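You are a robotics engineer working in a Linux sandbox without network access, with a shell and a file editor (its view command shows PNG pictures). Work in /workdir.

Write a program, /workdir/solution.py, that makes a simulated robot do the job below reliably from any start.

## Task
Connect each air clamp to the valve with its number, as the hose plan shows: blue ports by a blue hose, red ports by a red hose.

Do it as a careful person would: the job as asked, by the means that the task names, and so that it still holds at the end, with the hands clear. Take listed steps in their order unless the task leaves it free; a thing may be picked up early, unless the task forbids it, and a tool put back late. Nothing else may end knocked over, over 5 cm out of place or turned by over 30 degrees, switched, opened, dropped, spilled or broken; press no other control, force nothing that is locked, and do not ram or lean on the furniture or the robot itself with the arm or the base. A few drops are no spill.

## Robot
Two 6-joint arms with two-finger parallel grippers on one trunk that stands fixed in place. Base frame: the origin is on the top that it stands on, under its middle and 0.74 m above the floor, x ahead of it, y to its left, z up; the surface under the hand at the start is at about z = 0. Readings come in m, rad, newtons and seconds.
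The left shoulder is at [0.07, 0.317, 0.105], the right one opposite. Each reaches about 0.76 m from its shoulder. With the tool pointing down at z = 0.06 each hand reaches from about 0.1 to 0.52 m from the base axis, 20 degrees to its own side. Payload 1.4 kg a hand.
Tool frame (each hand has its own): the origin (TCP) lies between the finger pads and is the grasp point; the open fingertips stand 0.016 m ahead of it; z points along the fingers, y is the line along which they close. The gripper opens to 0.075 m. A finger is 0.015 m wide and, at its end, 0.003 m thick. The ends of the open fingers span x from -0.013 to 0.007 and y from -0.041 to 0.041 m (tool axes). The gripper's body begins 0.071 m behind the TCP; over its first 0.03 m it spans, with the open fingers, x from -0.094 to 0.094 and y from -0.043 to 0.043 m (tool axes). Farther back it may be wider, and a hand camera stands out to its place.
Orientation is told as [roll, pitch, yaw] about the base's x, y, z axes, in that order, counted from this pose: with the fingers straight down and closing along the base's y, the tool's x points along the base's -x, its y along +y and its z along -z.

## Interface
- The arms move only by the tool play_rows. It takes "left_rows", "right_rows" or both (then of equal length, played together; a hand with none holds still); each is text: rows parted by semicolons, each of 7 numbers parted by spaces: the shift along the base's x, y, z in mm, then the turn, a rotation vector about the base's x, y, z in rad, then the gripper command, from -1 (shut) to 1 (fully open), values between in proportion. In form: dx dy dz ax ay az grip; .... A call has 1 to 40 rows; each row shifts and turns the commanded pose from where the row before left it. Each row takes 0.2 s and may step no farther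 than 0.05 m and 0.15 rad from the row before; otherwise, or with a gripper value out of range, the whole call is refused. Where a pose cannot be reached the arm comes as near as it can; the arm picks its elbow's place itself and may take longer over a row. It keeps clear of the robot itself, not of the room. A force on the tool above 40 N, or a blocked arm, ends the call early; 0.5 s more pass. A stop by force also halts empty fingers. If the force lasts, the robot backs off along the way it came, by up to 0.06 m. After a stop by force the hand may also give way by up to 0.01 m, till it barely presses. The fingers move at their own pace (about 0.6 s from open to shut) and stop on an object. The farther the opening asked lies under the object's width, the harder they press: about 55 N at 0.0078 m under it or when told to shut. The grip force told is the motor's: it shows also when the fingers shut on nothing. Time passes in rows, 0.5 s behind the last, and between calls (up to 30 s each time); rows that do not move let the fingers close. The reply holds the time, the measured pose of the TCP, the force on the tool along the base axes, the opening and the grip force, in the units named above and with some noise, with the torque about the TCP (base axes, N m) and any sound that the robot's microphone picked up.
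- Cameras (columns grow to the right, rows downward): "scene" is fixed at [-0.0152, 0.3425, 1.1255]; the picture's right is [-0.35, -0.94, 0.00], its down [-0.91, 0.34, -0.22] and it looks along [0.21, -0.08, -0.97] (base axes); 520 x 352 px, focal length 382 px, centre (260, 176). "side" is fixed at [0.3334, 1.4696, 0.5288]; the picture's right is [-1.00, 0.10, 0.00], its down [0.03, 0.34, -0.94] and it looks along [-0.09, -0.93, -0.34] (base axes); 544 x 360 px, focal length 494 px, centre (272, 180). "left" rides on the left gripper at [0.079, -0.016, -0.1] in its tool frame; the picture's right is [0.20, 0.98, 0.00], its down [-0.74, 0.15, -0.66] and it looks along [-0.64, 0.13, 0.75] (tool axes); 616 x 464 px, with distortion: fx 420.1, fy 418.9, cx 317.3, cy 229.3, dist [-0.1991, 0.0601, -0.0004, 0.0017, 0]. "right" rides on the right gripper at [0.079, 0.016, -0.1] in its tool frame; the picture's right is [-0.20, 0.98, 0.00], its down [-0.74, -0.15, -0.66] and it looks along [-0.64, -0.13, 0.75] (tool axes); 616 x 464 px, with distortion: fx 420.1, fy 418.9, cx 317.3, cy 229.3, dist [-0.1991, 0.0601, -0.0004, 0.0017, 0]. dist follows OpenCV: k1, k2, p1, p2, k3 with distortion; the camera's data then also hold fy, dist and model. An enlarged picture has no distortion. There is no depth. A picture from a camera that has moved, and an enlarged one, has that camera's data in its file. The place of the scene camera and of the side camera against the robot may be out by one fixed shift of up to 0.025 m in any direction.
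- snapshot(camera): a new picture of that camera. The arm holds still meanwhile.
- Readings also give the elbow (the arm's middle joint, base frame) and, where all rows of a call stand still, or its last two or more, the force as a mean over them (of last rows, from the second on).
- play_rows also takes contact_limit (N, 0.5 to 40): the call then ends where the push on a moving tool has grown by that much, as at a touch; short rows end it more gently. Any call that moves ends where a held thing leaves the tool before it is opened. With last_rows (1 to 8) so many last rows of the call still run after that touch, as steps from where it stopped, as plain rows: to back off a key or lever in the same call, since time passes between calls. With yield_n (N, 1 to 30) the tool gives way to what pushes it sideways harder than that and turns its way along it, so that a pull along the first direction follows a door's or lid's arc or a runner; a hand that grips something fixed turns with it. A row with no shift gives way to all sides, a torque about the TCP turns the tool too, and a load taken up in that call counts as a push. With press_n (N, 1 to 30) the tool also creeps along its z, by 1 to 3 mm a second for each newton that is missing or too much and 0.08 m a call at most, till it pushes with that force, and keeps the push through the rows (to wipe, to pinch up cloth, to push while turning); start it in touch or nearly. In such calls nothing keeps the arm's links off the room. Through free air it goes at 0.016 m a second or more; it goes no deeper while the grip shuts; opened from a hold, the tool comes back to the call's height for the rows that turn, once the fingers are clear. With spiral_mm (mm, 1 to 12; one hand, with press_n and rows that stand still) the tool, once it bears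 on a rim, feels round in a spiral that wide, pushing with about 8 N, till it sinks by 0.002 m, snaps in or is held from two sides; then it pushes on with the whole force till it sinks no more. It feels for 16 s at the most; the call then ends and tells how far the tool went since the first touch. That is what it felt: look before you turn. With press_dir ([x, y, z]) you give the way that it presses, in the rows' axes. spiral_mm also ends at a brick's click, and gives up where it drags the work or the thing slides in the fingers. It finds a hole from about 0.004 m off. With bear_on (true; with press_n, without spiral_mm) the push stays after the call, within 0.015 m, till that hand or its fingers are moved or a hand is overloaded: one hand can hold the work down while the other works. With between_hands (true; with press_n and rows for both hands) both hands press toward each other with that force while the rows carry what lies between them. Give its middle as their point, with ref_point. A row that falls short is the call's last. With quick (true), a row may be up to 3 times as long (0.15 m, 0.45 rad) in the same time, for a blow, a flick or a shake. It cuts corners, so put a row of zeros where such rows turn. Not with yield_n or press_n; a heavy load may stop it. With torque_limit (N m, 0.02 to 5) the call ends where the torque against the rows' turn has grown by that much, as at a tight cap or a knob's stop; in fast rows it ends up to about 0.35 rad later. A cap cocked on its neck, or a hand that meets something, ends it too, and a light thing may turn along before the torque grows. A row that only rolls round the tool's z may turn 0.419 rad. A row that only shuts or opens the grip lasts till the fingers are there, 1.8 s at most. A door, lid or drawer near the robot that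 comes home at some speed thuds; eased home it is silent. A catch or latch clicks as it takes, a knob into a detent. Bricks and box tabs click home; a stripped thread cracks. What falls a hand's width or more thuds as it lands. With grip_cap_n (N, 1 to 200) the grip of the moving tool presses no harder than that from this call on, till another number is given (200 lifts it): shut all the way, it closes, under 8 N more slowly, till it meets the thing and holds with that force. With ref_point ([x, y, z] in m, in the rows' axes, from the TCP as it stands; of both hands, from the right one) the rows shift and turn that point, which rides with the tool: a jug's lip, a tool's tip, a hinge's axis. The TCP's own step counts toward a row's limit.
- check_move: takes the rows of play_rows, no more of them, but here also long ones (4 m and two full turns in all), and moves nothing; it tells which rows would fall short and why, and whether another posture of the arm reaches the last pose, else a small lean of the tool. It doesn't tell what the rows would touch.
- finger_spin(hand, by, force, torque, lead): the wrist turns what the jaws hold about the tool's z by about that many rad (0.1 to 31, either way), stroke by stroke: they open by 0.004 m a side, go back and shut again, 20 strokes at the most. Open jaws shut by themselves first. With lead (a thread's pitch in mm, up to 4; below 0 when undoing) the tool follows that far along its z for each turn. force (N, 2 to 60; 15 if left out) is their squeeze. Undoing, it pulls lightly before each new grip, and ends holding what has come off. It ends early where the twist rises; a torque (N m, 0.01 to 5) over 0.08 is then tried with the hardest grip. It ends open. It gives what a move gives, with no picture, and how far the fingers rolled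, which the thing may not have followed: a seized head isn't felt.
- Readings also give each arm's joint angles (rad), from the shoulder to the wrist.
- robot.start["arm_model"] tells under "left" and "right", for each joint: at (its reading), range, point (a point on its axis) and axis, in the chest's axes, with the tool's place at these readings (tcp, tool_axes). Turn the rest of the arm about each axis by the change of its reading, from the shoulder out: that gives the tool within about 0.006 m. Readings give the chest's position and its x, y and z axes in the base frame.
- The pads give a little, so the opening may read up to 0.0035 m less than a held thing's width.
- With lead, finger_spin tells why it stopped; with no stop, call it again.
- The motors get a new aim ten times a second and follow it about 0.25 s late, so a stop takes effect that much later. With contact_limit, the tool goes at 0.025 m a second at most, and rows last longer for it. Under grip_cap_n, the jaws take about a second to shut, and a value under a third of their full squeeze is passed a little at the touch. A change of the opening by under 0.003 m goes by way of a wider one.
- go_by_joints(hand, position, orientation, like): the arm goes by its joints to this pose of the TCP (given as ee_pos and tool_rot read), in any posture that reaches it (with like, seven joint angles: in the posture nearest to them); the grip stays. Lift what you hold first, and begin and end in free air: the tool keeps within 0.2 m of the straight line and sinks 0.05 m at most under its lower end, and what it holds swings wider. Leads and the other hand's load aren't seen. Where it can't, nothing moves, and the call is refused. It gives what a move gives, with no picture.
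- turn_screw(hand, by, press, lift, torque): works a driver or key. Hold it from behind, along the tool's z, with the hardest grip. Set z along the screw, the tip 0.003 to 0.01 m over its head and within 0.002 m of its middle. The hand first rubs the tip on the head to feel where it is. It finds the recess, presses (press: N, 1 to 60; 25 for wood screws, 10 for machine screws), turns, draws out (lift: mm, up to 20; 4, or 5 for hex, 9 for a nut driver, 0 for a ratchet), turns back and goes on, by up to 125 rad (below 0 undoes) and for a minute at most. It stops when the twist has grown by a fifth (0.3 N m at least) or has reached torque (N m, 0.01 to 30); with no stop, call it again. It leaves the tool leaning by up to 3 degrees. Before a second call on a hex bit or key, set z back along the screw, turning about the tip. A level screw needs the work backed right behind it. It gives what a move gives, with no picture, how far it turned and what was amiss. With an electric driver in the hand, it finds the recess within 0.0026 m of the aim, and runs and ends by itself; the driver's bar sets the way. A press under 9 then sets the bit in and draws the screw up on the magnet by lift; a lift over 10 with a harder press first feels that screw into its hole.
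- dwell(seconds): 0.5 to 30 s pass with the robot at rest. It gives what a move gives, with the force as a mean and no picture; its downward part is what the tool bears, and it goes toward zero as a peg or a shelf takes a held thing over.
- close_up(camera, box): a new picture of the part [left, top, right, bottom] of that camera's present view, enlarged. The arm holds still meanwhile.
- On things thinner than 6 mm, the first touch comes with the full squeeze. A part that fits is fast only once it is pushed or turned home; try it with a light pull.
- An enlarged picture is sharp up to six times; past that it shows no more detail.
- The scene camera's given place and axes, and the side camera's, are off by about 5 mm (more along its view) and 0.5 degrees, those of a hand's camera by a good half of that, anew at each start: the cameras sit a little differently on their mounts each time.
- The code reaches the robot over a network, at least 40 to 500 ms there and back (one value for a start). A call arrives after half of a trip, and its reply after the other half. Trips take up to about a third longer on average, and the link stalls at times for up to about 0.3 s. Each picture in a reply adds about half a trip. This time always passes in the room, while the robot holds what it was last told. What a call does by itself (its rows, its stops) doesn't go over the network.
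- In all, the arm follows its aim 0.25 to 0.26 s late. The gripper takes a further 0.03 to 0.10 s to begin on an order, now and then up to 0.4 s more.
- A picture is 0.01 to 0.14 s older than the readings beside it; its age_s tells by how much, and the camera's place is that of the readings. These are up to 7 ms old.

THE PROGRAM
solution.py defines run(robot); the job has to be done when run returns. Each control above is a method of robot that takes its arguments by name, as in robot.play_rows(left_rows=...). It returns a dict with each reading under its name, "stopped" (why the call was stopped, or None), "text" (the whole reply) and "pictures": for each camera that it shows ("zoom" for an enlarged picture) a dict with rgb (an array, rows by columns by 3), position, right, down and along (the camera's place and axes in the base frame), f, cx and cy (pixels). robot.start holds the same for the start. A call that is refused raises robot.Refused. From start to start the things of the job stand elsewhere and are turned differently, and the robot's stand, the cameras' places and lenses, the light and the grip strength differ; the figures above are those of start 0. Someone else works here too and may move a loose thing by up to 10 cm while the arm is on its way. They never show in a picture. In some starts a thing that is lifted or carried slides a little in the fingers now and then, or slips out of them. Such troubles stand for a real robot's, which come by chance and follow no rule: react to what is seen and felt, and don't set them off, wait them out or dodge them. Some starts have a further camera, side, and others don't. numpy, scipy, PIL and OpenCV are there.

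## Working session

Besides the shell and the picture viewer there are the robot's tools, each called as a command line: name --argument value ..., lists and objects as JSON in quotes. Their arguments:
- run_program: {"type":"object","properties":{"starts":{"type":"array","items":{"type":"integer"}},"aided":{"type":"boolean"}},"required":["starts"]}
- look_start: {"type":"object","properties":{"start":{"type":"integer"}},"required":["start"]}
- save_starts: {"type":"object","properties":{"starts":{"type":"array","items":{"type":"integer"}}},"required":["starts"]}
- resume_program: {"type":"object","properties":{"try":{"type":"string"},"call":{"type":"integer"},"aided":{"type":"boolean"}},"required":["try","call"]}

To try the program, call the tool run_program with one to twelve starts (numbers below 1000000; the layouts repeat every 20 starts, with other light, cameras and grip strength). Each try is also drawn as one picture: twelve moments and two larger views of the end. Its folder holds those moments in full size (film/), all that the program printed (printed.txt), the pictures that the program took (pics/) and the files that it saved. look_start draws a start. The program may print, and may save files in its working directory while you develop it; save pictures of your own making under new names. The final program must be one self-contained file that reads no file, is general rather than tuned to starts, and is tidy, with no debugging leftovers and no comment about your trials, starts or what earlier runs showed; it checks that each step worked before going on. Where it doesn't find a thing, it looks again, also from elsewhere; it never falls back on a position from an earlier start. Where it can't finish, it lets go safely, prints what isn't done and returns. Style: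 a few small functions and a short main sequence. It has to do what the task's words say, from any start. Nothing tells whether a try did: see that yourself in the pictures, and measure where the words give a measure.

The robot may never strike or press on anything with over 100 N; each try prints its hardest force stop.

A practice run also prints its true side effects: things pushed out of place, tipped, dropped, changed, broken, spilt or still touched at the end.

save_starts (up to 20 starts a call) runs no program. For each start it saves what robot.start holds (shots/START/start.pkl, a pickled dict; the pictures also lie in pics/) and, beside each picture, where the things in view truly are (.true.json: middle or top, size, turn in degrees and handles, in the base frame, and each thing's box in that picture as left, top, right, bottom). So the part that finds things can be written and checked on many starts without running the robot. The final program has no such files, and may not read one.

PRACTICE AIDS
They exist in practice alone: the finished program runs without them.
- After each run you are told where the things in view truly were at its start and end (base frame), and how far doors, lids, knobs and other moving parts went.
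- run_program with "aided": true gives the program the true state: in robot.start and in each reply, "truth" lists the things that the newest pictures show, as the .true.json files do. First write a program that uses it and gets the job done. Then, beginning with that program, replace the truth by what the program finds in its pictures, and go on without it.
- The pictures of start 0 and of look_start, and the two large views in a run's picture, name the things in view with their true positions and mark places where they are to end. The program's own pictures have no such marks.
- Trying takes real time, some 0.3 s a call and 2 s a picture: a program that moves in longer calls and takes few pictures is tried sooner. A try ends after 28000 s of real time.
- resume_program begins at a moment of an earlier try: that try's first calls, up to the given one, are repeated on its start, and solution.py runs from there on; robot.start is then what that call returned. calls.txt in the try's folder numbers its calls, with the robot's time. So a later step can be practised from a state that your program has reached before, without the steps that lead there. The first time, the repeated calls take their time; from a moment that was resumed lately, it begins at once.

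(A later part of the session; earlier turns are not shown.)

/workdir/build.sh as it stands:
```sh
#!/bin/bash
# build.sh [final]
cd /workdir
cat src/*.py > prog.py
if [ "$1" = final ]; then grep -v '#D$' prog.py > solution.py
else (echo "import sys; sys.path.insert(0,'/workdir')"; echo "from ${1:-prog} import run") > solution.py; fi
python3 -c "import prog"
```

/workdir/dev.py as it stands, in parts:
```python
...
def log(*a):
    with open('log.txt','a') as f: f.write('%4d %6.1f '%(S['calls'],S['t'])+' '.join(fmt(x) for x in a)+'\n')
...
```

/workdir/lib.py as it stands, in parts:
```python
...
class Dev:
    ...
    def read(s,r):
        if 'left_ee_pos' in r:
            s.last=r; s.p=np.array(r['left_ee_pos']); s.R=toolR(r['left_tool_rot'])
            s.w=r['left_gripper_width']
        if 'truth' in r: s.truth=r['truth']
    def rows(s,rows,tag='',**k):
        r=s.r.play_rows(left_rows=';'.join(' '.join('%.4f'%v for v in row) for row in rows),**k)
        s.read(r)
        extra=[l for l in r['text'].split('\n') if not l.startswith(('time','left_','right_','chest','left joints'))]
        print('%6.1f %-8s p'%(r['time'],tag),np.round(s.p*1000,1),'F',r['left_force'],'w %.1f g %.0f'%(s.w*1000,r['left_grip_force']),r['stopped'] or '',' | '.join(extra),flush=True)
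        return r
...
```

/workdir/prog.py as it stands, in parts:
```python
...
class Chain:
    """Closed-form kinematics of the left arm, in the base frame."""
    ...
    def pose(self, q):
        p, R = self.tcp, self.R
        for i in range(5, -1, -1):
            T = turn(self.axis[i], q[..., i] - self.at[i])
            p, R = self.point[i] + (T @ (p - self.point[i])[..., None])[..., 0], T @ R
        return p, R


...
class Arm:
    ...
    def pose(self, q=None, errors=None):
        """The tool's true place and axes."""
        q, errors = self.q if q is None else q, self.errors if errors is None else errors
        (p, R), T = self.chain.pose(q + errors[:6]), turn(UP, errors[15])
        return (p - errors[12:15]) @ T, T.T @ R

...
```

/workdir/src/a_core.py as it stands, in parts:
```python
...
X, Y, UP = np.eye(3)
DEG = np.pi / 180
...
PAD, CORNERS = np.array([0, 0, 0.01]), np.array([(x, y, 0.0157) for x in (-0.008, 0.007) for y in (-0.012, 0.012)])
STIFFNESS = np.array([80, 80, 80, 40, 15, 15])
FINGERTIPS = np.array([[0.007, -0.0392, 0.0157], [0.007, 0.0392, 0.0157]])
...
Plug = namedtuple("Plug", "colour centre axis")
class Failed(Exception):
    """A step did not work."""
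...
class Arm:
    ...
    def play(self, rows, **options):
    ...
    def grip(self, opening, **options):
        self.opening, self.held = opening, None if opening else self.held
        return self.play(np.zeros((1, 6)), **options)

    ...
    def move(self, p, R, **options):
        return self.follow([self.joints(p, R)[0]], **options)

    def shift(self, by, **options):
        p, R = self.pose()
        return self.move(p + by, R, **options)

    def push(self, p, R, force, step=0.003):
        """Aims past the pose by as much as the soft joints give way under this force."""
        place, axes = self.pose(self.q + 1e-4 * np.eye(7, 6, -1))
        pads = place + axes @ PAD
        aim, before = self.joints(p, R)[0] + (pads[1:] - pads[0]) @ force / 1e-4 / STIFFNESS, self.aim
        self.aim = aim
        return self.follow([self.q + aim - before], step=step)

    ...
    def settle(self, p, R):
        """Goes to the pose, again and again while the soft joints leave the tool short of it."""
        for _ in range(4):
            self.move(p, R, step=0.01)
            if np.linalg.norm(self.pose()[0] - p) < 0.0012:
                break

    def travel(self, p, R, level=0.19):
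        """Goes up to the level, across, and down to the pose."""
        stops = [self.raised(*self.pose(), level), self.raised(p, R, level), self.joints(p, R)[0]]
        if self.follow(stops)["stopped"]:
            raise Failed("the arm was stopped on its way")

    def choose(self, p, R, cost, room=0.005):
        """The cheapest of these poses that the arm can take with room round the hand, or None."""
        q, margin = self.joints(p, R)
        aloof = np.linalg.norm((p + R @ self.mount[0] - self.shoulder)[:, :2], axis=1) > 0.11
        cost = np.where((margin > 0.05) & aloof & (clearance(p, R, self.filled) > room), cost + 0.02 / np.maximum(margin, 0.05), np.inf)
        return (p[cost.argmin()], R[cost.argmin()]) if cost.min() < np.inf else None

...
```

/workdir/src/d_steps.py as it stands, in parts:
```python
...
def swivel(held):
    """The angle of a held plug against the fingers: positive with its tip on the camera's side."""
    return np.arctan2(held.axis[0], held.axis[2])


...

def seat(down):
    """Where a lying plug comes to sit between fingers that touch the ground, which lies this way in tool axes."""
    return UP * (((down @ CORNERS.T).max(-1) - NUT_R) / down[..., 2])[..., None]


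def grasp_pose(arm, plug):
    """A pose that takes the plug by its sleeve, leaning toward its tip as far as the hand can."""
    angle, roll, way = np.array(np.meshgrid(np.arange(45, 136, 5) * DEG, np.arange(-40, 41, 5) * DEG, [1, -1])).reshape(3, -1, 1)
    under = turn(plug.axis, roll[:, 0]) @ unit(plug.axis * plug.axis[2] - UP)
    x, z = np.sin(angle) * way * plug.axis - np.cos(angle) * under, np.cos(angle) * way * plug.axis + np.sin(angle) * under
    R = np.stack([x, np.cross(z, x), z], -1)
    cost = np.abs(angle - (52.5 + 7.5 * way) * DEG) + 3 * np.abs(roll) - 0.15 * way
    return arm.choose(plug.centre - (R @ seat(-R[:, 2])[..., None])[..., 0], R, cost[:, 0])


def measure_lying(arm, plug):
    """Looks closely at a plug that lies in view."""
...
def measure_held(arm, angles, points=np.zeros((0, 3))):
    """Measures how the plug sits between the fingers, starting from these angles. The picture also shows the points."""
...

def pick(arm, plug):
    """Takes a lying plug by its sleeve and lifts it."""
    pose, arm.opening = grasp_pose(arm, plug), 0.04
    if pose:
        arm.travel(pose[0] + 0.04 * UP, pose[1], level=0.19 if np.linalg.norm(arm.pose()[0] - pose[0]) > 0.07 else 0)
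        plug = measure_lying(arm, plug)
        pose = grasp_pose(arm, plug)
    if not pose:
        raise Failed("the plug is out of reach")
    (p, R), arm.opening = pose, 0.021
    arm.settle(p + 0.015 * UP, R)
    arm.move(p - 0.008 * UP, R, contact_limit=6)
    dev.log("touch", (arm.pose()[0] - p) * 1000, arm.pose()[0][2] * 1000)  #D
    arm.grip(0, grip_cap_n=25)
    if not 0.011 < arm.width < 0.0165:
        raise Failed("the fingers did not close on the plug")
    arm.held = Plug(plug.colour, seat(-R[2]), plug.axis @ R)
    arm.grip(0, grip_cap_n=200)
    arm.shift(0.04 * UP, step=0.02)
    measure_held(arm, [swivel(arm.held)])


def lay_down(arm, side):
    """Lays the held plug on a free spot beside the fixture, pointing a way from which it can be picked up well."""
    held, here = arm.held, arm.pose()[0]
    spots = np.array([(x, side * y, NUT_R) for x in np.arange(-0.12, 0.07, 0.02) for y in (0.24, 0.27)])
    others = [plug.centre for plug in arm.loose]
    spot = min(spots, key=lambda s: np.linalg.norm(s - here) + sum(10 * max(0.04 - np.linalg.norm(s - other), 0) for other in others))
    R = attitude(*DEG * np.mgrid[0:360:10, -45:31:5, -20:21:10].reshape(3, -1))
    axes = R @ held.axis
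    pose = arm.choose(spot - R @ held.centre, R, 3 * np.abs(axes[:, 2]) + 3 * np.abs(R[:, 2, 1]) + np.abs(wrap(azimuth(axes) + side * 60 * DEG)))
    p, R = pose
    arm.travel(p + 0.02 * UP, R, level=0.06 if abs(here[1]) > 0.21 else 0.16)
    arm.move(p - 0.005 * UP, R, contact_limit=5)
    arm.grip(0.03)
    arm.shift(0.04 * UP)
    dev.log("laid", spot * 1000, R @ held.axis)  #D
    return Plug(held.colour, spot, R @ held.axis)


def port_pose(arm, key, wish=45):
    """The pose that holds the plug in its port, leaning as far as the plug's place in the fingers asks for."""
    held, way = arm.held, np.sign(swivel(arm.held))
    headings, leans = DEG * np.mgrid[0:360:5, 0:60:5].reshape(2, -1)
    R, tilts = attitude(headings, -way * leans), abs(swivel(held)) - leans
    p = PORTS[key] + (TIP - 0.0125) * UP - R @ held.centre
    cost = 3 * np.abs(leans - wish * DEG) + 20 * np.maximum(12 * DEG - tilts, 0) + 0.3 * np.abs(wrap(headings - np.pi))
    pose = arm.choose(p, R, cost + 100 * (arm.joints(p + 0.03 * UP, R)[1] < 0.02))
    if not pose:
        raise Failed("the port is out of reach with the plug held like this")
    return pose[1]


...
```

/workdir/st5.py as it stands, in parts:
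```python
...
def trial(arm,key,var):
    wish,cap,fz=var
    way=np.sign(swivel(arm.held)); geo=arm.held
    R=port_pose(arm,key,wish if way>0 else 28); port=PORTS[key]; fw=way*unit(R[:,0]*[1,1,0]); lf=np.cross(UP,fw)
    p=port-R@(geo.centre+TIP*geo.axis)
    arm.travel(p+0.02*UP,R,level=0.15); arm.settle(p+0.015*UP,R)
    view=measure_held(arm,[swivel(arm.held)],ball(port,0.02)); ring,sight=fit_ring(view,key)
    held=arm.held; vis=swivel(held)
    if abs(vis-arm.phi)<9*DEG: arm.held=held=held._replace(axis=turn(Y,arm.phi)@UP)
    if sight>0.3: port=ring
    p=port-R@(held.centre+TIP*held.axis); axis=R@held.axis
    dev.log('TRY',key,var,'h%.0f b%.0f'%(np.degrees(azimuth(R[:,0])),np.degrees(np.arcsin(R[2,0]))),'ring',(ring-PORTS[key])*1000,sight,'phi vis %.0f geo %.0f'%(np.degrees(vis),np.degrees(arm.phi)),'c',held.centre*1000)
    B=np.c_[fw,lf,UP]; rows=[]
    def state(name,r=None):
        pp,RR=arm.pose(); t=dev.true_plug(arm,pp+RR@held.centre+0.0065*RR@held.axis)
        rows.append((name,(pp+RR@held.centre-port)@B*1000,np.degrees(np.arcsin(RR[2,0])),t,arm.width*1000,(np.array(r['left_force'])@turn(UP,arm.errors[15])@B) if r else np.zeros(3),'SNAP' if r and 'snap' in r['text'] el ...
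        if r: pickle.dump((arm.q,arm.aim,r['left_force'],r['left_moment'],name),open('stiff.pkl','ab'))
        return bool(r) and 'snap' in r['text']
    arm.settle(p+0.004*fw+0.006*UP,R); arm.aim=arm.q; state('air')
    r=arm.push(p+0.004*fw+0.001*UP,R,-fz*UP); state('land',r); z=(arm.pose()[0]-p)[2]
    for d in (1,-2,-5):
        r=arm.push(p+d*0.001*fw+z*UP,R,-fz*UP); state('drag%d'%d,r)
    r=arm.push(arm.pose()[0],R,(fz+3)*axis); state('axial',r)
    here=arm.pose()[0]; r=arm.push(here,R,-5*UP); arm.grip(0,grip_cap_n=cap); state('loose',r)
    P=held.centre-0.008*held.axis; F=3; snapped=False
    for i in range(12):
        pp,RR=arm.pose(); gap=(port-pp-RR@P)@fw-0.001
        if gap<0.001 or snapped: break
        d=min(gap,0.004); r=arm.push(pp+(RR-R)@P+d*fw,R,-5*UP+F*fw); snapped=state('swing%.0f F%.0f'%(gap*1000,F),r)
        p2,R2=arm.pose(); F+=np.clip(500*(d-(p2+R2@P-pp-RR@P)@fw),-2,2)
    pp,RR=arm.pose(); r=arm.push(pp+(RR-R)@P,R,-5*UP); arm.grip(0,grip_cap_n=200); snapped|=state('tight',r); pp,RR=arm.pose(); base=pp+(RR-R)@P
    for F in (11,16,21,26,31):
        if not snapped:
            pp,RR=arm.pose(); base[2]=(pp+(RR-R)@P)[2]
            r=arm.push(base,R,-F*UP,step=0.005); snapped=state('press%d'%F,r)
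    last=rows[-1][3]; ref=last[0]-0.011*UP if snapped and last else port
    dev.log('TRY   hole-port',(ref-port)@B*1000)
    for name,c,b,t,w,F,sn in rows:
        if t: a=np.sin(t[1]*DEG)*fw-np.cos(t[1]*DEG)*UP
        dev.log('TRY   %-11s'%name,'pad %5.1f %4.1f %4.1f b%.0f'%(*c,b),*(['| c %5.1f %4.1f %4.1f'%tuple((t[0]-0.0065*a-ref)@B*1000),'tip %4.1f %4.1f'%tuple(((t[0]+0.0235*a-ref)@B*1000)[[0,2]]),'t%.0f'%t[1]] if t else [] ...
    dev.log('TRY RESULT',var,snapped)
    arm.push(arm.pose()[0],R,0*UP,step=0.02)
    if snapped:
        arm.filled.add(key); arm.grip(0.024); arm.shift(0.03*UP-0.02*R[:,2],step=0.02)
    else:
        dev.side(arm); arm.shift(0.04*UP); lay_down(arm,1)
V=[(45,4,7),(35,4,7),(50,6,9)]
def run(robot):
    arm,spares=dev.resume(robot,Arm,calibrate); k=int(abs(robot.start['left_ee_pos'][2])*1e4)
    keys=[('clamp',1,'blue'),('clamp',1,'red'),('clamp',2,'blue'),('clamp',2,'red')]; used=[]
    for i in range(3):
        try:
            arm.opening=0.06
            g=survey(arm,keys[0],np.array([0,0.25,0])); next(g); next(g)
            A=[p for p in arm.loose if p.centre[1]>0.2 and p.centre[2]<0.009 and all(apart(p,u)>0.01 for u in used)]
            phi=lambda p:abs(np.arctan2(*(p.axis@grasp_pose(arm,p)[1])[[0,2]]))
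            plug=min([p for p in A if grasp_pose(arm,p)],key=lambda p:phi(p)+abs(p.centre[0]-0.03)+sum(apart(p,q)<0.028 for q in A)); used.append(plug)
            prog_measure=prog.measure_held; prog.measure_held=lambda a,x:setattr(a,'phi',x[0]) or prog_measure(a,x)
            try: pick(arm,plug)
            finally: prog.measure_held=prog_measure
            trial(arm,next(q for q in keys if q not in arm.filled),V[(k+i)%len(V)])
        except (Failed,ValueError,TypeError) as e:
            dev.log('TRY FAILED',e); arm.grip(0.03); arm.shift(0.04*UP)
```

```bash
cd /workdir && for s in 0 15; do echo == $s; grep TRY runs/026_start$s/log.txt | cut -c17-190 | sed 's/  */ /g'; done
```

```text
== 0
('clamp', 1, 'blue') (45, 4, 7) h180 b-45 ring [-1.34 2.03 0.05] 0.90 phi vis 73 geo 70 c [ 0.1 -0.1 11.4]
 hole-port [0. 0. 0.]
 air pad -8.6 -0.4 32.6 b-45 | c -4.0 4.3 34.9 tip 8.6 7.7 t25 w14.2 F 0 0 0 
 land pad -10.0 0.7 20.2 b-45 | c -5.9 4.3 26.9 tip 6.3 -0.5 t24 w14.2 F 4 -0 16 
 drag1 pad -15.3 0.9 15.0 b-46 | c -11.2 4.3 23.2 tip 6.8 -0.8 t37 w14.2 F 6 0 16 
 drag-2 pad -18.2 0.8 14.0 b-46 | c -13.7 4.3 21.7 tip 6.7 -0.2 t43 w14.2 F 5 1 16 
 drag-5 pad -21.5 0.5 13.1 b-46 | c -15.4 4.3 19.0 tip 8.2 0.5 t52 w14.2 F 5 -0 14 
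 axial pad -24.4 -0.4 0.8 b-46 | c -21.4 4.3 14.2 tip 6.8 3.9 t70 w14.2 F 5 2 22 
 loose pad -31.8 -0.4 1.9 b-47 | c -25.8 4.3 9.4 tip 4.1 7.3 t86 w14.9 F 7 2 19 
 swing34 F3 pad -33.2 -0.1 -0.5 b-47 | c -27.8 4.3 8.8 tip 2.2 9.8 t92 w14.9 F 0 0 10 
 swing35 F5 pad -35.5 -1.1 -3.9 b-47 | c -30.6 3.3 6.5 tip -1.4 13.3 t103 w14.9 F 1 1 13 
 swing38 F7 pad -36.2 -1.4 -9.4 b-47 | c -33.5 3.3 5.0 tip -4.9 14.2 t108 w15.0 F -2 0 20 
 swing38 F9 pad -39.4 -1.5 -4.5 b-48 | c -33.5 3.3 5.0 tip -4.9 14.2 t108 w14.8 F 7 2 20 
 swing41 F11 pad -39.4 -1.9 -3.8 b-48 | c -33.5 3.3 5.0 tip -4.9 14.2 t108 w14.8 F 1 0 3 
 swing41 F13 pad -39.7 -2.3 -4.4 b-48 | c -33.4 3.3 4.9 tip -5.1 14.6 t109 w14.8 F -1 1 5 
 swing42 F15 pad -39.3 -3.4 -5.6 b-48 | c -34.4 2.3 3.9 tip -6.1 13.6 t109 w14.8 F -2 0 19 
 swing41 F17 pad -39.0 -5.1 -5.4 b-48 | c -33.4 0.3 4.9 tip -5.1 14.6 t109 w14.8 F -3 -0 22 
 swing41 F19 pad -36.1 -6.2 -8.9 b-48 | c -33.5 -0.7 5.0 tip -5.0 14.2 t108 w14.8 F -5 3 23 
 swing38 F19 pad -35.4 -7.1 -8.8 b-48 | c -33.5 -1.7 8.1 tip -4.8 16.9 t107 w14.8 F -4 1 38 
 swing37 F21 pad -39.6 -8.0 -1.3 b-50 | c -33.5 -3.7 8.1 tip -4.8 16.9 t107 w14.8 F 4 -1 21 
 swing41 F23 pad -39.7 -8.9 -1.7 b-49 | c -33.5 -3.7 6.0 tip -5.0 15.2 t108 w14.8 F 1 1 0 
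 tight pad -85.1 -8.9 51.9 b-59 | c -76.7 -5.7 58.0 tip -47.1 62.7 t99 w14.1 F -1 0 0 
 press11 pad -115.0 -2.5 77.2 b-54 | c -106.6 0.4 84.5 tip -77.4 91.3 t103 w14.1 F 3 -0 -1 
 press16 pad -106.6 -1.3 76.1 b-50 | c -98.5 1.3 83.1 tip -69.8 91.9 t107 w14.1 F 2 0 -3 
 press21 pad -98.9 -0.2 54.9 b-47 | c -91.4 3.3 62.7 tip -63.4 73.4 t111 w14.1 F 2 -0 -1 
 press26 pad -86.6 0.6 15.3 b-43 | c -80.2 4.3 23.3 tip -52.8 35.5 t114 w14.1 F -2 -0 0 
 press31 pad -94.0 0.8 7.3 b-47 | c -87.4 3.3 15.8 tip -59.2 26.0 t110 w14.1 F 3 1 4 
RESULT (45, 4, 7) False
FAILED the fingers did not close on the plug
FAILED the fingers did not close on the plug
== 15
('clamp', 1, 'blue') (45, 4, 7) h180 b-45 ring [-1.23 2.26 -0.79] 0.89 phi vis 60 geo 60 c [-0.9 0.1 11.9]
 hole-port [0. 0. 0.]
 air pad -3.0 0.5 34.3 b-45 | c -1.5 -3.3 38.3 tip 5.8 9.2 t14 w14.0 F 0 0 0 
 land pad -5.7 1.4 23.0 b-45 | c -5.4 -2.3 28.3 tip 1.4 -0.9 t13 w14.0 F 2 -0 9 
 drag1 pad -5.3 1.8 16.8 b-45 | c -5.5 -2.3 26.3 tip 1.8 -2.8 t14 w14.0 F 10 0 20 
 drag-2 pad -6.7 1.9 16.4 b-45 | c -6.7 -2.3 25.2 tip 1.6 -3.6 t16 w14.0 F 13 1 23 
 drag-5 pad -7.5 2.0 15.8 b-44 | c -6.8 -2.3 25.2 tip 2.0 -3.5 t17 w14.0 F 14 1 24 
 axial pad -11.7 2.7 8.2 b-46 | c -13.4 -2.4 22.4 tip 2.9 -2.8 t33 w14.0 F 13 1 28 
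 loose pad -20.6 2.1 13.1 b-48 | c -18.6 -2.4 21.5 tip 3.0 0.6 t46 w14.8 F 5 -0 15 
 swing21 F3 pad -21.3 1.7 11.1 b-47 | c -19.9 -2.4 20.0 tip 3.4 1.2 t51 w14.8 F -4 -1 2 
 swing22 F5 pad -21.6 1.3 6.6 b-47 | c -21.4 -2.4 18.4 tip 4.0 2.5 t58 w14.8 F 1 1 9 
 swing22 F7 pad -20.7 1.4 2.5 b-47 | c -21.4 -2.4 18.4 tip 4.0 2.5 t58 w14.7 F 9 2 22 
 swing22 F9 pad -18.9 2.2 -0.9 b-47 | c -22.5 -2.4 18.3 tip 3.3 2.9 t59 w14.7 F 15 4 31 
 swing20 F10 pad -27.4 1.1 7.8 b-49 | c -25.7 -2.5 17.9 tip 1.0 4.3 t63 w14.8 F 6 2 9 
 swing28 F12 pad -29.0 0.9 8.0 b-48 | c -26.8 -3.5 17.6 tip 0.6 5.4 t66 w14.7 F 1 1 1 
 swing30 F14 pad -29.5 0.7 7.1 b-48 | c -27.9 -3.5 16.5 tip -0.2 4.8 t67 w14.7 F 1 1 3 
 swing30 F16 pad -30.7 -0.9 4.8 b-48 | c -30.1 -3.5 14.7 tip -1.3 6.5 t74 w14.5 F 1 -0 5 
 swing31 F18 pad -32.3 -3.5 2.3 b-48 | c -32.3 -5.5 12.5 tip -2.4 9.9 t85 w13.1 F 2 2 8 
 swing33 F20 pad -33.9 -4.6 -0.2 b-48 | c -34.3 -6.6 11.0 tip -4.3 11.0 t90 w13.1 F 2 1 12 
 swing35 F22 pad -35.6 -5.4 -3.8 b-49 | c -37.3 -7.6 9.3 tip -7.5 12.4 t96 w13.0 F -3 1 22 
 swing36 F24 pad -37.9 -4.2 -1.1 b-49 | c -37.3 -7.6 9.3 tip -7.5 12.4 t96 w13.0 F 9 2 23 
 tight pad -86.5 -0.4 55.7 b-60 | c -83.4 -6.1 64.2 tip -53.4 63.1 t88 w12.2 F 0 0 -2 
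 press11 pad -119.5 9.9 82.5 b-55 | c -116.5 3.6 91.7 tip -86.5 92.8 t92 w12.2 F 2 1 -2 
 press16 pad -110.7 10.5 82.5 b-51 | c -108.4 4.7 91.2 tip -78.6 94.8 t97 w12.2 F -2 -0 0 
 press21 pad -103.0 9.3 63.7 b-48 | c -101.4 4.7 72.8 tip -71.8 78.0 t100 w12.2 F -0 -0 1 
 press26 pad -90.5 11.7 24.5 b-44 | c -89.3 6.9 33.5 tip -60.1 40.2 t103 w12.2 F -1 -1 0 
 press31 pad -103.8 11.4 1.0 b-50 | c -104.4 4.7 17.3 tip -74.6 20.4 t96 w12.2 F 11 -1 23 
RESULT (45, 4, 7) False
('clamp', 1, 'blue') (35, 4, 7) h180 b-35 ring [-1.44 0.96 -0.9 ] 0.90 phi vis 60 geo 60 c [-0.8 0.1 13.5]
 hole-port [0. 0. 0.]
 air pad -9.5 -0.8 33.1 b-35 | c -8.7 -3.6 37.0 tip 3.5 9.6 t24 w14.2 F 0 0 0 
 land pad -12.5 0.6 21.3 b-35 | c -12.1 -2.6 27.2 tip 6.4 3.5 t38 w13.1 F 2 1 13 
 drag1 pad -17.3 -1.0 16.5 b-36 | c -16.4 -3.7 23.0 tip 3.3 0.3 t41 w13.1 F 1 0 11 
 drag-2 pad -18.6 0.3 15.3 b-36 | c -17.6 -3.7 21.7 tip 3.2 0.2 t44 w12.4 F 2 -0 11 
 drag-5 pad -19.2 0.7 14.5 b-35 | c -18.7 -3.7 21.7 tip 2.5 0.5 t45 w12.3 F 4 -1 14 
 axial pad -20.7 0.0 2.3 b-35 | c -23.8 -3.7 17.2 tip 2.5 2.7 t61 w12.3 F 5 1 25 
 loose pad -28.9 -0.8 4.7 b-37 | c -28.5 -4.8 14.3 tip 1.0 8.6 t79 w13.4 F 4 1 19 
 swing31 F3 pad -28.3 -1.8 3.3 b-36 | c -28.5 -4.8 14.2 tip 1.1 9.0 t80 w13.4 F 4 1 19 
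 swing31 F5 pad -27.4 -1.8 0.8 b-36 | c -28.5 -4.8 14.3 tip 1.0 8.6 t79 w13.4 F 7 2 23 
 swing30 F6 pad -25.1 -1.4 -1.8 b-36 | c -27.5 -4.8 14.3 tip 2.0 8.6 t79 w13.3 F 9 3 32 
 swing27 F7 pad -33.0 -1.1 3.8 b-39 | c -31.6 -4.8 11.4 tip -1.6 9.8 t87 w13.2 F 0 1 4 
 swing35 F9 pad -34.0 -0.5 2.7 b-37 | c -31.6 -4.8 11.0 tip -1.6 11.5 t91 w13.1 F 2 0 2 
 swing36 F11 pad -34.2 -0.8 1.5 b-37 | c -32.6 -4.8 10.5 tip -2.7 13.1 t95 w13.1 F 0 -0 5 
 swing36 F13 pad -35.3 -2.2 -1.7 b-37 | c -34.4 -4.9 8.6 tip -5.2 15.4 t103 w13.1 F -1 0 7 
 swing37 F15 pad -37.9 -3.4 -6.2 b-38 | c -38.0 -5.9 5.4 tip -10.6 17.6 t114 w13.1 F 0 1 10 
 swing40 F17 pad -40.6 -4.7 -11.9 b-38 | c -42.5 -6.9 1.5 tip -17.4 17.9 t123 w13.2 F -2 1 7 
 swing43 F19 pad -45.0 -7.8 -18.1 b-39 | c -47.4 -10.0 -4.6 tip -22.6 12.2 t124 w13.2 F -5 2 9 
 swing47 F21 pad -50.7 -13.0 -26.5 b-39 | c -53.4 -15.1 -12.5 tip -28.3 3.9 t123 w13.2 F -5 3 16 
 swing53 F23 pad -55.8 -14.3 -25.9 b-40 | c -53.8 -17.1 -12.9 tip -27.0 0.7 t117 w13.2 F 5 2 19 
 tight pad -115.8 -10.7 31.2 b-51 | c -110.2 -15.7 41.3 tip -81.4 49.5 t106 w12.3 F -0 -0 -1 
 press11 pad -158.1 -0.5 59.2 b-46 | c -152.1 -7.1 69.7 tip -124.1 80.5 t111 w12.3 F 2 1 -1 
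 press16 pad -149.5 0.6 62.1 b-42 | c -144.0 -6.0 71.3 tip -116.8 84.0 t115 w12.3 F -2 0 1 
 press21 pad -140.1 2.2 45.1 b-39 | c -135.8 -3.9 56.0 tip -109.4 70.1 t118 w12.3 F -1 -0 1 
 press26 pad -128.8 1.3 8.8 b-36 | c -125.6 -2.8 19.6 tip -100.2 35.5 t122 w12.3 F 2 1 0 
 press31 pad -129.7 3.8 6.5 b-38 | c -126.8 -2.8 17.9 tip -100.6 32.5 t119 w12.3 F -1 -1 6 
RESULT (35, 4, 7) False
('clamp', 1, 'blue') (50, 6, 9) h105 b25 ring [-3. 2.09 0.4 ] 0.14 phi vis -61 geo -60 c [-0.5 -0.2 11. ]
 hole-port [0. 0. 0.]
 air pad -12.7 -0.4 29.6 b25 | c -14.6 0.4 27.4 tip 3.0 3.2 t36 w12.0 F 0 0 0 
 land pad -19.8 -1.6 22.9 b28 | c -20.5 0.7 23.8 tip 0.8 2.6 t45 w12.1 F 1 2 17 
 drag1 pad -22.9 -3.5 20.2 b28 | c -24.1 -1.5 20.8 tip -2.9 -0.4 t45 w12.1 F 1 2 14 
 drag-2 pad -23.7 -3.2 19.7 b28 | c -24.2 -1.5 20.7 tip -2.6 -0.2 t46 w12.1 F 4 3 17 
 drag-5 pad -26.1 -3.2 17.8 b27 | c -26.6 -1.0 19.2 tip -2.9 0.7 t52 w12.1 F 5 4 15 
 axial pad -23.8 -3.0 15.7 b27 | c -26.6 -1.0 18.1 tip -2.7 0.0 t53 w12.1 F -0 4 21 
 loose pad -27.2 -3.7 17.0 b27 | c -27.1 -2.0 17.7 tip -2.0 1.4 t57 w13.0 F 3 0 12 
 swing31 F3 pad -24.5 -3.5 16.9 b27 | c -27.1 -2.0 17.7 tip -2.0 1.4 t57 w13.0 F -4 2 6 
 swing28 F4 pad -23.0 -3.6 17.5 b27 | c -26.0 -2.2 18.9 tip -1.5 1.7 t55 w13.0 F -7 1 4 
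 swing26 F5 pad -19.0 -3.7 18.6 b27 | c -24.5 -1.5 21.3 tip -1.5 2.1 t50 w13.1 F -6 3 4 
 swing22 F5 pad -14.7 -3.3 19.1 b27 | c -22.1 -2.0 23.8 tip -1.2 2.3 t44 w13.1 F -6 1 3 
 swing18 F5 pad -10.6 -3.2 19.3 b27 | c -18.3 -1.8 26.4 tip -0.3 2.4 t37 w13.1 F -5 0 5 
 swing14 F5 pad -4.6 -3.3 19.0 b26 | c -13.1 -1.8 29.0 tip 0.0 2.0 t26 w13.1 F -5 0 5 
 swing8 F4 pad -0.5 -3.8 18.2 b26 | c -9.7 -2.5 30.2 tip 1.0 2.2 t21 w13.0 F -4 0 5 
 swing4 F4 pad 4.1 -4.7 17.4 b26 | c -6.2 -3.3 31.4 tip 1.6 2.5 t15 w13.0 F -4 -0 4 
 tight pad 2.1 -5.3 16.4 b26 | c -6.3 -3.3 31.4 tip 2.0 2.6 t16 w11.9 F -0 1 4 
 press11 pad -0.2 -7.3 13.3 b27 | c -7.5 -4.0 31.4 tip 0.8 2.6 t16 w11.9 F 9 2 24 
 press16 pad -4.2 -7.8 8.8 b29 | c -11.7 -0.8 26.4 tip -4.0 -2.5 t15 w11.9 F 10 4 29 
 press21 pad -5.8 -2.9 11.1 b30 | c -11.6 -0.8 26.5 tip -4.4 -2.6 t14 w11.9 F 7 -1 12 
 press26 pad -5.8 -5.2 8.5 b30 | c -11.6 -0.8 26.5 tip -4.4 -2.6 t14 w11.8 F 8 -1 23 
 press31 pad -5.8 -5.7 4.7 b30 | c -11.5 -0.8 26.5 tip -4.8 -2.7 t13 w11.9 F 12 -1 35 
RESULT (50, 6, 9) False
```

```bash
cd /workdir && cat > t14.py <<'EOF'
from prog import *
import pickle,sys
st=pickle.load(open('shots/0/start.pkl','rb')); ch=Chain(st)
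D=[]
for run in sys.argv[1:]:
    f=open('runs/%s/stiff.pkl'%run,'rb'); seq=[]
    while True:
        try: q,aim,F,M,name=pickle.load(f)
        except EOFError: break
        if name=='land': seq=[]; D.append(seq)
        p,R=ch.pose(q+1e-4*np.eye(7,6,-1)); Jv=(p[1:]-p[0])/1e-4; Jw=Rotation.from_matrix(R[1:]@R[0].T).as_rotvec()/1e-4
        seq.append((aim-q,-(Jv@F+Jw@M),name))
for seq in D:
    s=seq[:7]; x=np.array([a[0] for a in s]); y=np.array([a[1] for a in s])
    print('---')
    for a in s: print('%-8s'%a[2],np.degrees(a[0]).round(2),a[1].round(2))
    print('K',[np.polyfit(x[:,j],y[:,j],1).round(1).tolist() for j in range(6)])
EOF
python3 t14.py 026_start0 026_start15; grep -v TRY runs/026_start15/log.txt | sed -n 16,40p | cut -c1-170
```

```text
---
land     [-0.15  0.81  0.28  4.1   0.71  0.17] [ 0.4   4.52  4.64  1.13  0.16 -0.03]
drag1    [-0.19  0.88  0.46  4.53  0.95  0.08] [ 0.36  4.6   4.23  0.89  0.21 -0.06]
drag-2   [0.07 0.8  0.24 4.9  1.39 0.1 ] [ 0.05  4.56  4.3   0.96  0.36 -0.09]
drag-5   [0.14 0.46 0.43 4.79 1.52 0.2 ] [ 0.35  3.83  3.38  0.64  0.15 -0.03]
axial    [0.1  0.54 0.99 7.84 2.19 0.21] [-0.05  6.4   5.93  1.54  0.47 -0.08]
loose    [-0.06  0.77  0.39  4.62  1.14  0.02] [ 0.07  5.31  4.17  0.82  0.33 -0.08]
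swing34 F3 [-0.12  0.78  0.4   6.05  1.57 -0.04] [-0.08  3.1   3.4   1.24  0.32 -0.04]
K [[-22.1, 0.1], [-73.9, 5.5], [137.6, 3.2], [10.6, 0.1], [10.1, 0.0], [2.4, -0.1]]
---
land     [-0.33  0.86  0.35  4.08  0.64 -0.21] [0.13 2.69 3.07 0.94 0.12 0.02]
drag1    [-0.06  1.51  0.25  3.23  0.89 -0.15] [0.71 5.45 4.66 0.62 0.03 0.02]
drag-2   [-0.01  1.44  0.58  2.31  0.8  -0.28] [ 0.57  6.12  4.62  0.31  0.2  -0.06]
drag-5   [ 0.09  1.7   0.41  1.89  0.78 -0.24] [ 0.84  6.34  4.48  0.12  0.07 -0.01]
axial    [-0.31  1.21  1.    7.    1.46 -0.56] [ 0.72  7.69  6.5   1.29  0.23 -0.05]
loose    [-0.55  1.4   0.31  4.99  0.12 -0.19] [ 0.48  4.26  4.18  1.11 -0.02  0.05]
swing21 F3 [-0.38  1.02  0.33  5.8   0.74  0.05] [-0.07  0.67  1.7   0.98  0.05  0.05]
K [[48.5, 0.7], [300.0, -2.1], [231.8, 2.3], [12.5, -0.1], [10.0, -0.0], [10.7, 0.0]]
---
land     [-0.06  0.55  0.72  3.43  0.81 -0.19] [-0.09  3.64  3.63  0.59  0.19 -0.05]
drag1    [0.16 0.53 1.04 3.56 0.98 0.01] [0.   3.36 3.59 0.9  0.12 0.02]
drag-2   [ 0.08  0.86  0.54  3.71  1.02 -0.14] [0.22 3.38 3.4  0.77 0.01 0.06]
drag-5   [ 0.    0.83  0.69  2.93  0.77 -0.2 ] [ 0.45  4.11  3.63  0.46 -0.07  0.06]
axial    [-0.03  0.91  1.18  6.04  1.49 -0.29] [-0.08  7.21  6.56  1.14  0.32 -0.06]
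loose    [ 0.13  0.6   1.5   2.53  1.02 -0.21] [-0.11  5.49  4.81  0.76  0.27 -0.11]
swing31 F3 [ 0.12  0.92  1.39  3.43  1.32 -0.12] [ 0.05  5.72  5.01  1.    0.13 -0.02]
K [[-5.8, 0.1], [238.1, 1.6], [119.8, 2.3], [8.3, 0.3], [17.3, -0.2], [18.0, 0.0]]
---
land     [-0.09  1.11  0.1  -0.17 -6.17 -0.09] [-0.42  5.01  4.05 -0.27 -1.59  0.03]
drag1    [-0.15  1.03  0.1  -0.64 -6.33 -0.56] [-0.23  4.2   3.55 -0.12 -1.39  0.02]
drag-2   [-0.42  0.92  0.21 -0.63 -6.1  -0.59] [-1.35  4.97  4.43  0.04 -1.26  0.04]
drag-5   [-0.08  0.97  0.19 -0.38 -5.15 -0.03] [-1.7   4.42  4.38  0.39 -0.94  0.11]
axial    [ 0.25  1.04  0.44 -1.16 -9.42 -0.02] [ 0.08  6.07  5.18 -0.13 -2.31  0.07]
loose    [-0.18  0.75  0.39 -0.56 -3.87  0.  ] [-0.95  3.57  2.84 -0.21 -0.77 -0.02]
swing31 F3 [ 0.18  0.48  0.18 -0.53 -5.23 -0.01] [ 1.29  1.62  1.24 -0.17 -1.28  0.06]
K [[182.2, -0.3], [330.2, -0.9], [121.8, 3.2], [3.2, -0.0], [16.1, 0.3], [2.1, 0.1]]
  15   37.4    . 5 p [ 44.8 231.6 212.1] h105 b29 F [-1.4, 1.0, -1.5] w59.9 g0   
  16   37.4 survey b(30,252,8)-80 b(-120,288,8)-105 b(-158,299,8)-105 r(-49,274,8)-90 r(-9,275,8)-89 r(138,279,8)-63 r(174,295,8)-63 b(70,260,8)-82
  17   45.4    . 28 p [ 33.7 262.9 114.2] h281 b26 F [-2.5, -2.4, -1.1] w40.3 g0   left hand out of reach, approached as far as the arm can: row 27 (row 27: joint 4 at it
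  18   45.4 lying [ 29.7 250.3   8.9] [ 0.17 -0.99  0.  ] 0.88 TRUE [0.388, 0.494, 0.007] yaw -171.0 tilt 90 | true-mine [-1.3   4.85  0.25] mine -171/90
  19   49.0    . 9 p [ 28.7 256.3  32.2] h280 b30 F [-2.9, -2.0, -2.2] w20.9 g0   
  20   50.0    . 1 p [ 29.5 256.6  33.9] h280 b30 F [-1.4, -1.2, -0.8] w20.9 g0   
  21   51.9    . 1 p [ 28.5 254.4  19.5] h280 b31 F [-1.2, -0.2, -0.1] w20.9 g0 {'contact_limit': 6} stopped in row 1 (left hand): the force on the tool changed by as muc
  21   51.9 touch [-0.2  -1.7   0.53] 19.52
  22   53.2    . 1 p [ 28.7 254.7  19.7] h280 b31 F [-1.6, -0.7, 0.2] w14.5 g21 {'grip_cap_n': 25}  
  23   54.2    . 1 p [ 28.5 254.9  19.7] h280 b30 F [1.3, 1.9, 1.1] w14.0 g60 {'grip_cap_n': 200}  
  24   55.6    . 3 p [ 28.8 255.8  48.9] h280 b30 F [0.9, 0.2, -0.4] w14.0 g60   left hand out of reach, approached as far as the arm can: row 3 (row 3: joint 4 at its en
  25   55.6 held [-0.8  0.2 11.6] phi 59.86 out -0.24 support 0.88 TRUE [0.388, 0.496, 0.035] yaw -171.0 tilt 89 | true-mine [-1.13  6.46 -1.29] mine -171/90
  26   60.8    . 19 p [  5.5 126.9 106.4] h180 b-45 F [0.4, 0.4, 2.2] w14.0 g60   
  27   62.0    . 2 p [  9.6 127.4  93.7] h180 b-45 F [0.7, -0.4, 0.6] w14.0 g60   
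  28   63.0    . 1 p [  9.6 126.   95. ] h180 b-45 F [-1.3, -0.3, -0.5] w14.0 g60   
  29   64.0    . 1 p [ 10.5 127.1  96.3] h180 b-45 F [-1.4, 0.5, -0.5] w14.0 g60   
  30   64.9    . 1 p [  8.5 127.2  94.4] h180 b-45 F [-0.5, -1.0, -2.0] w14.0 g60   
  31   64.9 held [-0.9  0.1 11.9] phi 60.23 out -0.14 support 0.89 TRUE [0.372, 0.375, 0.082] yaw 31.0 tilt 15 | true-mine [-1.06  2.25  3.85] mine -270/16
  32   66.8    . 2 p [  1.8 129.7  84.6] h180 b-44 F [1.8, 0.5, -0.3] w14.0 g60   
  33   67.8    . 1 p [  2.8 128.7  85.3] h180 b-45 F [0.7, 0.6, 0.5] w14.0 g60   
  35   71.2    . 11 p [  5.4 127.8  74. ] h180 b-45 F [-1.6, 0.1, 9.4] w14.0 g60   
  37   72.9    . 3 p [  5.  127.3  67.8] h180 b-45 F [-9.9, -0.1, 20.5] w14.0 g60   
  39   74.5    . 2 p [  6.4 127.3  67.5] h180 b-45 F [-12.8, -1.3, 22.8] w14.0 g60   
  41   76.1    . 2 p [  7.3 127.2  66.9] h180 b-44 F [-14.5, -0.8, 23.6] w14.0 g60   
  43   79.2    . 10 p [ 11.2 126.5  59. ] h180 b-46 F [-12.7, -0.8, 27.9] w14.0 g60   
```

```bash
cd /workdir && grep -n "" runs/026_start0/log.txt | grep -A14 "TRY RESULT" | tail -3 | cut -c1-200; grep -B9 "did not close" runs/026_start0/log.txt | cut -c1-230
```

```text
100:  95  140.9    . 36 p [120.8 301.4  59.6] h95 b25 F [0.6, 0.4, -0.6] w39.5 g0   stops so far: 3, the hardest at 48 N
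101:  96  140.9 lying [116.7 302.8   8.5] [-0.22 -0.98  0.02] 0.74 TRUE [0.472, 0.542, 0.007] yaw 165.0 tilt 90 | true-mine [-5.26 -6.75  0.38] mine -193/91
102:  97  147.2    . 21 p [115.5 300.6  31.5] h257 b-14 F [-4.8, -2.5, 0.1] w20.9 g0   stops so far: 3, the hardest at 48 N
  94  131.1 survey b(-187,159,8)-93 r(-60,263,8)-93 r(-36,263,8)-118 r(120,304,8)-85 r(159,293,8)-84
  95  140.9    . 36 p [120.8 301.4  59.6] h95 b25 F [0.6, 0.4, -0.6] w39.5 g0   stops so far: 3, the hardest at 48 N
  96  140.9 lying [116.7 302.8   8.5] [-0.22 -0.98  0.02] 0.74 TRUE [0.472, 0.542, 0.007] yaw 165.0 tilt 90 | true-mine [-5.26 -6.75  0.38] mine -193/91
  97  147.2    . 21 p [115.5 300.6  31.5] h257 b-14 F [-4.8, -2.5, 0.1] w20.9 g0   stops so far: 3, the hardest at 48 N
  98  148.2    . 1 p [115.4 300.1  31.4] h258 b-14 F [2.7, 1.9, 0.0] w20.8 g0   stops so far: 3, the hardest at 48 N
  99  149.1    . 1 p [116.4 300.3  32.1] h258 b-13 F [-1.2, 0.5, 0.2] w20.9 g0   stops so far: 3, the hardest at 48 N
 100  150.9    . 1 p [114.3 299.7  19.2] h257 b-13 F [-1.8, -1.0, -0.1] w20.9 g0 {'contact_limit': 6} stopped in row 1 (left hand): the force on the tool changed by as much as was asked; the commanded pose now lies on the row's li
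 100  150.9 touch [-1.93 -0.88  1.28] 19.18
 101  152.5    . 1 p [115.4 300.2  18.7] h257 b-13 F [2.0, 1.5, 1.7] w0.1 g42 {'grip_cap_n': 25}  stops so far: 3, the hardest at 48 N
 101  152.5 TRY FAILED the fingers did not close on the plug
--
 106  161.8    . 5 p [ 37.1 267.6 211. ] h330 b38 F [-1.0, -2.8, -1.1] w60.0 g0   stops so far: 3, the hardest at 48 N
 107  161.8 survey b(-187,159,8)-93 r(-61,264,8)-94 r(-36,264,8)-116 r(154,297,8)-132
 108  168.7    . 20 p [154.1 294.8  61.4] h228 b-20 F [0.6, 1.4, 1.2] w39.5 g0   stops so far: 3, the hardest at 48 N
 109  168.7 lying [159.1 289.   10.6] [-0.19 -0.98  0.03] 0.67 TRUE [0.516, 0.531, 0.007] yaw 169.0 tilt 90 | true-mine [-3.83 -3.94 -1.78] mine -191/92
 110  171.8    . 4 p [157.6 285.1  32.9] h258 b-23 F [-3.2, -1.6, -0.4] w20.7 g0   stops so far: 3, the hardest at 48 N
 111  172.7    . 1 p [159.2 285.6  35.4] h259 b-23 F [-4.2, -2.0, -0.5] w20.7 g0   stops so far: 3, the hardest at 48 N
 112  173.9    . 1 p [158.1 285.4  33.1] h259 b-23 F [-2.2, -0.8, -0.4] w20.7 g0 {'contact_limit': 6} stopped in row 1 (left hand): the force on the tool changed by as much as was asked; the commanded pose now lies on the row's li
 112  173.9 touch [-0.2  0.5 12.8] 33.07
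 113  175.4    . 1 p [158.6 284.9  32.5] h259 b-23 F [-1.5, -0.7, 0.1] w0.0 g40 {'grip_cap_n': 25}  stops so far: 3, the hardest at 48 N
 113  175.4 TRY FAILED the fingers did not close on the plug
```

```bash
cd /workdir && python3 - <<'EOF'
s=open('src/a_core.py').read()
s=s.replace("[80, 80, 80, 40, 15, 15]","[200, 250, 250, 15, 15, 15]")
s=s.replace('''    def push(self''','''    def touch_down(self, p, R):
        """Lowers the tool to a little under the pose, till it bears on something near it."""
        for limit in (6, 9, 12):
            if not self.move(p - 0.008 * UP, R, contact_limit=limit)["stopped"] or self.pose()[0][2] < p[2] + 0.004:
                break

    def push(self''')
open('src/a_core.py','w').write(s)
s=open('src/d_steps.py').read()
a=s.index('def pick('); b=s.index('def lay_down')
s=s[:a]+'''def pick(arm, plug):
    """Takes a lying plug by its sleeve and lifts it."""
    arm.opening, looks = 0.04, 0
    while True:
        pose, (here, axes) = grasp_pose(arm, plug), arm.pose()
        if not pose or looks > 3:
            raise Failed("the plug is out of reach")
        p, R = pose
        near = np.linalg.norm(here - p) < 0.07 and Rotation.from_matrix(R @ axes.T).magnitude() < 15 * DEG
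        if near and looks:
            break
        arm.travel(p + 0.035 * UP, R, level=0 if near else 0.19)
        plug, looks = measure_lying(arm, plug), looks + 1
    arm.opening = 0.021
    arm.settle(p + 0.015 * UP, R)
    arm.touch_down(p, R)
    dev.log("touch", (arm.pose()[0] - p) * 1000, arm.pose()[0][2] * 1000)  #D
    arm.grip(0)
    if not 0.011 < arm.width < 0.0165:
        raise Failed("the fingers did not close on the plug")
    arm.held = Plug(plug.colour, seat(-R[2]), plug.axis @ R)
    arm.shift(0.04 * UP, step=0.02)
    measure_held(arm, [swivel(arm.held)])


'''+s[b:]
s=s.replace('''    cost = np.abs(angle - (52.5 + 7.5 * way) * DEG) + 3 * np.abs(roll) - 0.15 * way
    return arm.choose(plug.centre - (R @ seat(-R[:, 2])[..., None])[..., 0], R, cost[:, 0])''','''    cost = (np.abs(angle - (75 + 15 * (BEST[0] - 75) / 15 * (way > 0)) * DEG) + 3 * np.abs(roll) - 0.7 * way)[:, 0] - 0.1 * R[:, :, 0] @ arm.pose()[1][:, 0]
    return arm.choose(plug.centre - (R @ seat(-R[:, 2])[..., None])[..., 0], R, cost)''')
s=s.replace("def seat(","BEST = [60]\ndef seat(")
s=s.replace("cost = 3 * np.abs(leans - wish * DEG) + 20 * np.maximum(12 * DEG - tilts, 0)","cost = 3 * np.abs(leans - wish * DEG) + 20 * np.maximum(0 * DEG - tilts, 0)")
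s=s.replace("np.mgrid[0:360:5, 0:60:5]","np.mgrid[0:360:5, 0:61:5]")
open('src/d_steps.py','w').write(s)
s=open('st5.py').read()
a=s.index("    arm.settle(p+0.004*fw+0.006*UP"); b=s.index("    P=held.centre-0.008")
s=s[:a]+'''    if catch=='spiral':
        arm.settle(p+0.001*fw+0.005*UP,R); arm.aim=arm.q; state('air')
        r=arm.play(np.zeros((2,6)),press_n=8,spiral_mm=5,press_dir=[0,0,-1]); arm.aim=arm.q; state('spiral',r); base=1
    else:
        arm.settle(p+0.001*fw-0.006*axis,R); arm.aim=arm.q; state('air')
        r=arm.push(p+0.001*fw+0.002*axis,R,0*axis); state('land',r)
        r=arm.push(arm.pose()[0],R,6*axis); state('axial',r)
    r=arm.push(arm.pose()[0],R,-4*UP)
    if axis@fw>0.12: arm.grip(0,grip_cap_n=cap)
'''+s[b:]
s=s.replace("wish,cap,fz=var","phi0,wish,cap,catch=var")
s=s.replace("if gap<0.001 or snapped: break","if gap<0.001 or snapped or F>10 or axis@fw<0.12 or (pp-p)[2]<-0.016: break")
s=s.replace("for F in (11,16,21,26,31):\n        if not snapped:","for F in (10,15,20,25):\n        if not snapped and not r['stopped']:")
s=s.replace("    arm.push(arm.pose()[0],R,0*UP,step=0.02)","    if not r['stopped']: arm.push(arm.pose()[0],R,0*UP,step=0.02)")
s=s.replace("V=[(45,4,7),(35,4,7),(50,6,9)]","V=[(60,40,5,'spiral'),(60,55,5,'own'),(80,45,5,'spiral'),(60,40,5,'own'),(60,55,5,'spiral'),(80,45,5,'own')]")
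s=s.replace("            arm.opening=0.06\n","            arm.opening=0.06; BEST[0]=V[(k+i)%len(V)][0]\n")
s=s.replace("phi=lambda p:abs(np.arctan2(*(p.axis@grasp_pose(arm,p)[1])[[0,2]]))","phi=lambda p:np.arctan2(*(p.axis@grasp_pose(arm,p)[1])[[0,2]])%(2*np.pi)")
s=s.replace("k=int(abs(robot.start['left_ee_pos'][2])*1e4)","k=0 if robot.start['left_ee_pos'][2]>0.134 else 3")
s=s.replace("dev.log('TRY   %-11s'%name,'pad %5.1f %4.1f %4.1f b%.0f'%(*c,b)","if not name.startswith('swing') or rows[-1][0]==name or rows[[x[0] for x in rows].index(name)+1][0]=='tight' or rows[[x[0] for x in rows].index(name)-1][0][:2]!='sw': dev.log('TRY   %-11s'%name,'pad %5.1f %4.1f %4.1f b%.0f'%(*c,b)")
s=s.replace("np.array(r['left_force'])@turn","np.array(r['left_force'])@turn")
open('st5.py','w').write(s)
EOF
./build.sh st5
```

```text
(no output)
```

run_program --starts '[0,15]' --aided true

```text
start 0: the program ran to its end; ended at 208 s after 118 calls; force stops 2, the hardest at 51 N; side effects: none; picture: runs/027_start0/film.png
truly, at the start (base frame, m): blue clamp hose middle [0.164, 0.512, 0.003]; blue hose plug middle [0.128, 0.403, 0.007], turned 172.0 degrees; blue hose plug middle [0.168, 0.398, 0.007], turned 172.0 degrees; red clamp hose middle [0.336, 0.607, 0.003]; red hose plug middle [0.293, 0.501, 0.007], turned 165.0 degrees; red hose plug middle [0.333, 0.493, 0.007], turned 169.0 degrees; blue clamp hose middle [0.402, 0.596, 0.003]; blue hose plug middle [0.386, 0.484, 0.007], turned 178.0 degrees; blue hose plug middle [0.424, 0.482, 0.007], turned -177.0 degrees; red clamp hose middle [0.52, 0.646, 0.003]; red hose plug middle [0.472, 0.542, 0.007], turned 165.0 degrees; red hose plug middle [0.511, 0.532, 0.007], turned 165.0 degrees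; blue clamp hose middle [0.209, -0.124, 0.003]; blue hose plug middle [0.162, -0.021, 0.007], turned 16.0 degrees; blue hose plug middle [0.2, -0.008, 0.007], turned 15.0 degrees; red clamp hose middle [0.294, -0.137, 0.003]
truly, at the end (base frame, m): blue clamp hose middle [0.164, 0.512, 0.003]; blue hose plug middle [0.128, 0.403, 0.007], turned 172.0 degrees; blue hose plug middle [0.168, 0.398, 0.007], turned 172.0 degrees; red clamp hose middle [0.333, 0.598, 0.003]; red hose plug middle [0.297, 0.487, 0.007], turned 166.0 degrees; red hose plug middle [0.375, 0.487, 0.007], turned -166.0 degrees; blue clamp hose middle [0.386, 0.442, 0.039]; blue hose plug middle [0.251, 0.473, 0.007], turned -126.0 degrees; blue hose plug middle [0.365, 0.377, 0.055], turned 30.0 degrees; red clamp hose middle [0.52, 0.646, 0.003]; red hose plug middle [0.472, 0.542, 0.007], turned 165.0 degrees; red hose plug middle [0.511, 0.532, 0.007], turned 165.0 degrees; blue clamp hose middle [0.209, -0.124, 0.003]; blue hose plug middle [0.162, -0.021, 0.007], turned 16.0 degrees; blue hose plug middle [0.2, -0.008, 0.007], turned 15.0 degrees; red clamp hose middle [0.294, -0.137, 0.003]

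start 15: the program ran to its end; ended at 220 s after 135 calls; force stops 3, the hardest at 48 N; side effects: air hose red is still touched; picture: runs/027_start15/film.png
truly, at the start (base frame, m): blue clamp hose middle [0.247, 0.643, 0.003]; blue hose plug middle [0.196, 0.541, 0.007], turned 164.0 degrees; blue hose plug middle [0.235, 0.529, 0.007], turned 164.0 degrees; red clamp hose middle [0.324, 0.629, 0.003]; red hose plug middle [0.307, 0.516, 0.007], turned -179.0 degrees; red hose plug middle [0.347, 0.517, 0.007], turned -179.0 degrees; blue clamp hose middle [0.39, 0.609, 0.003]; blue hose plug middle [0.388, 0.494, 0.007], turned -171.0 degrees; blue hose plug middle [0.427, 0.501, 0.007], turned -171.0 degrees; red clamp hose middle [0.469, 0.634, 0.003]; red hose plug middle [0.497, 0.523, 0.007], turned -156.0 degrees; red hose plug middle [0.533, 0.539, 0.007], turned -156.0 degrees; blue clamp hose middle [0.191, -0.051, 0.003]; blue hose plug middle [0.123, 0.041, 0.007], turned 26.0 degrees; blue hose plug middle [0.159, 0.059, 0.007], turned 26.0 degrees; red clamp hose middle [0.402, -0.139, 0.004]
truly, at the end (base frame, m): blue clamp hose middle [0.247, 0.643, 0.003]; blue hose plug middle [0.196, 0.541, 0.007], turned 164.0 degrees; blue hose plug middle [0.235, 0.529, 0.007], turned 164.0 degrees; red clamp hose middle [0.397, 0.468, 0.054]; red hose plug middle [0.299, 0.511, 0.007], turned -111.0 degrees; red hose plug middle [0.326, 0.481, 0.01], turned -56.0 degrees; blue clamp hose middle [0.423, 0.348, 0.07]; blue hose plug middle [0.365, 0.377, 0.055], turned 35.0 degrees; blue hose plug middle [0.403, 0.463, 0.009], turned 5.0 degrees; red clamp hose middle [0.381, 0.446, 0.107]; red hose plug middle [0.32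, 0.409, 0.159], turned -55.0 degrees; red hose plug middle [0.417, 0.498, 0.01], turned -35.0 degrees; blue clamp hose middle [0.191, -0.051, 0.003]; blue hose plug middle [0.123, 0.041, 0.007], turned 26.0 degrees; blue hose plug middle [0.159, 0.059, 0.007], turned 26.0 degrees; red clamp hose middle [0.402, -0.139, 0.004]
```

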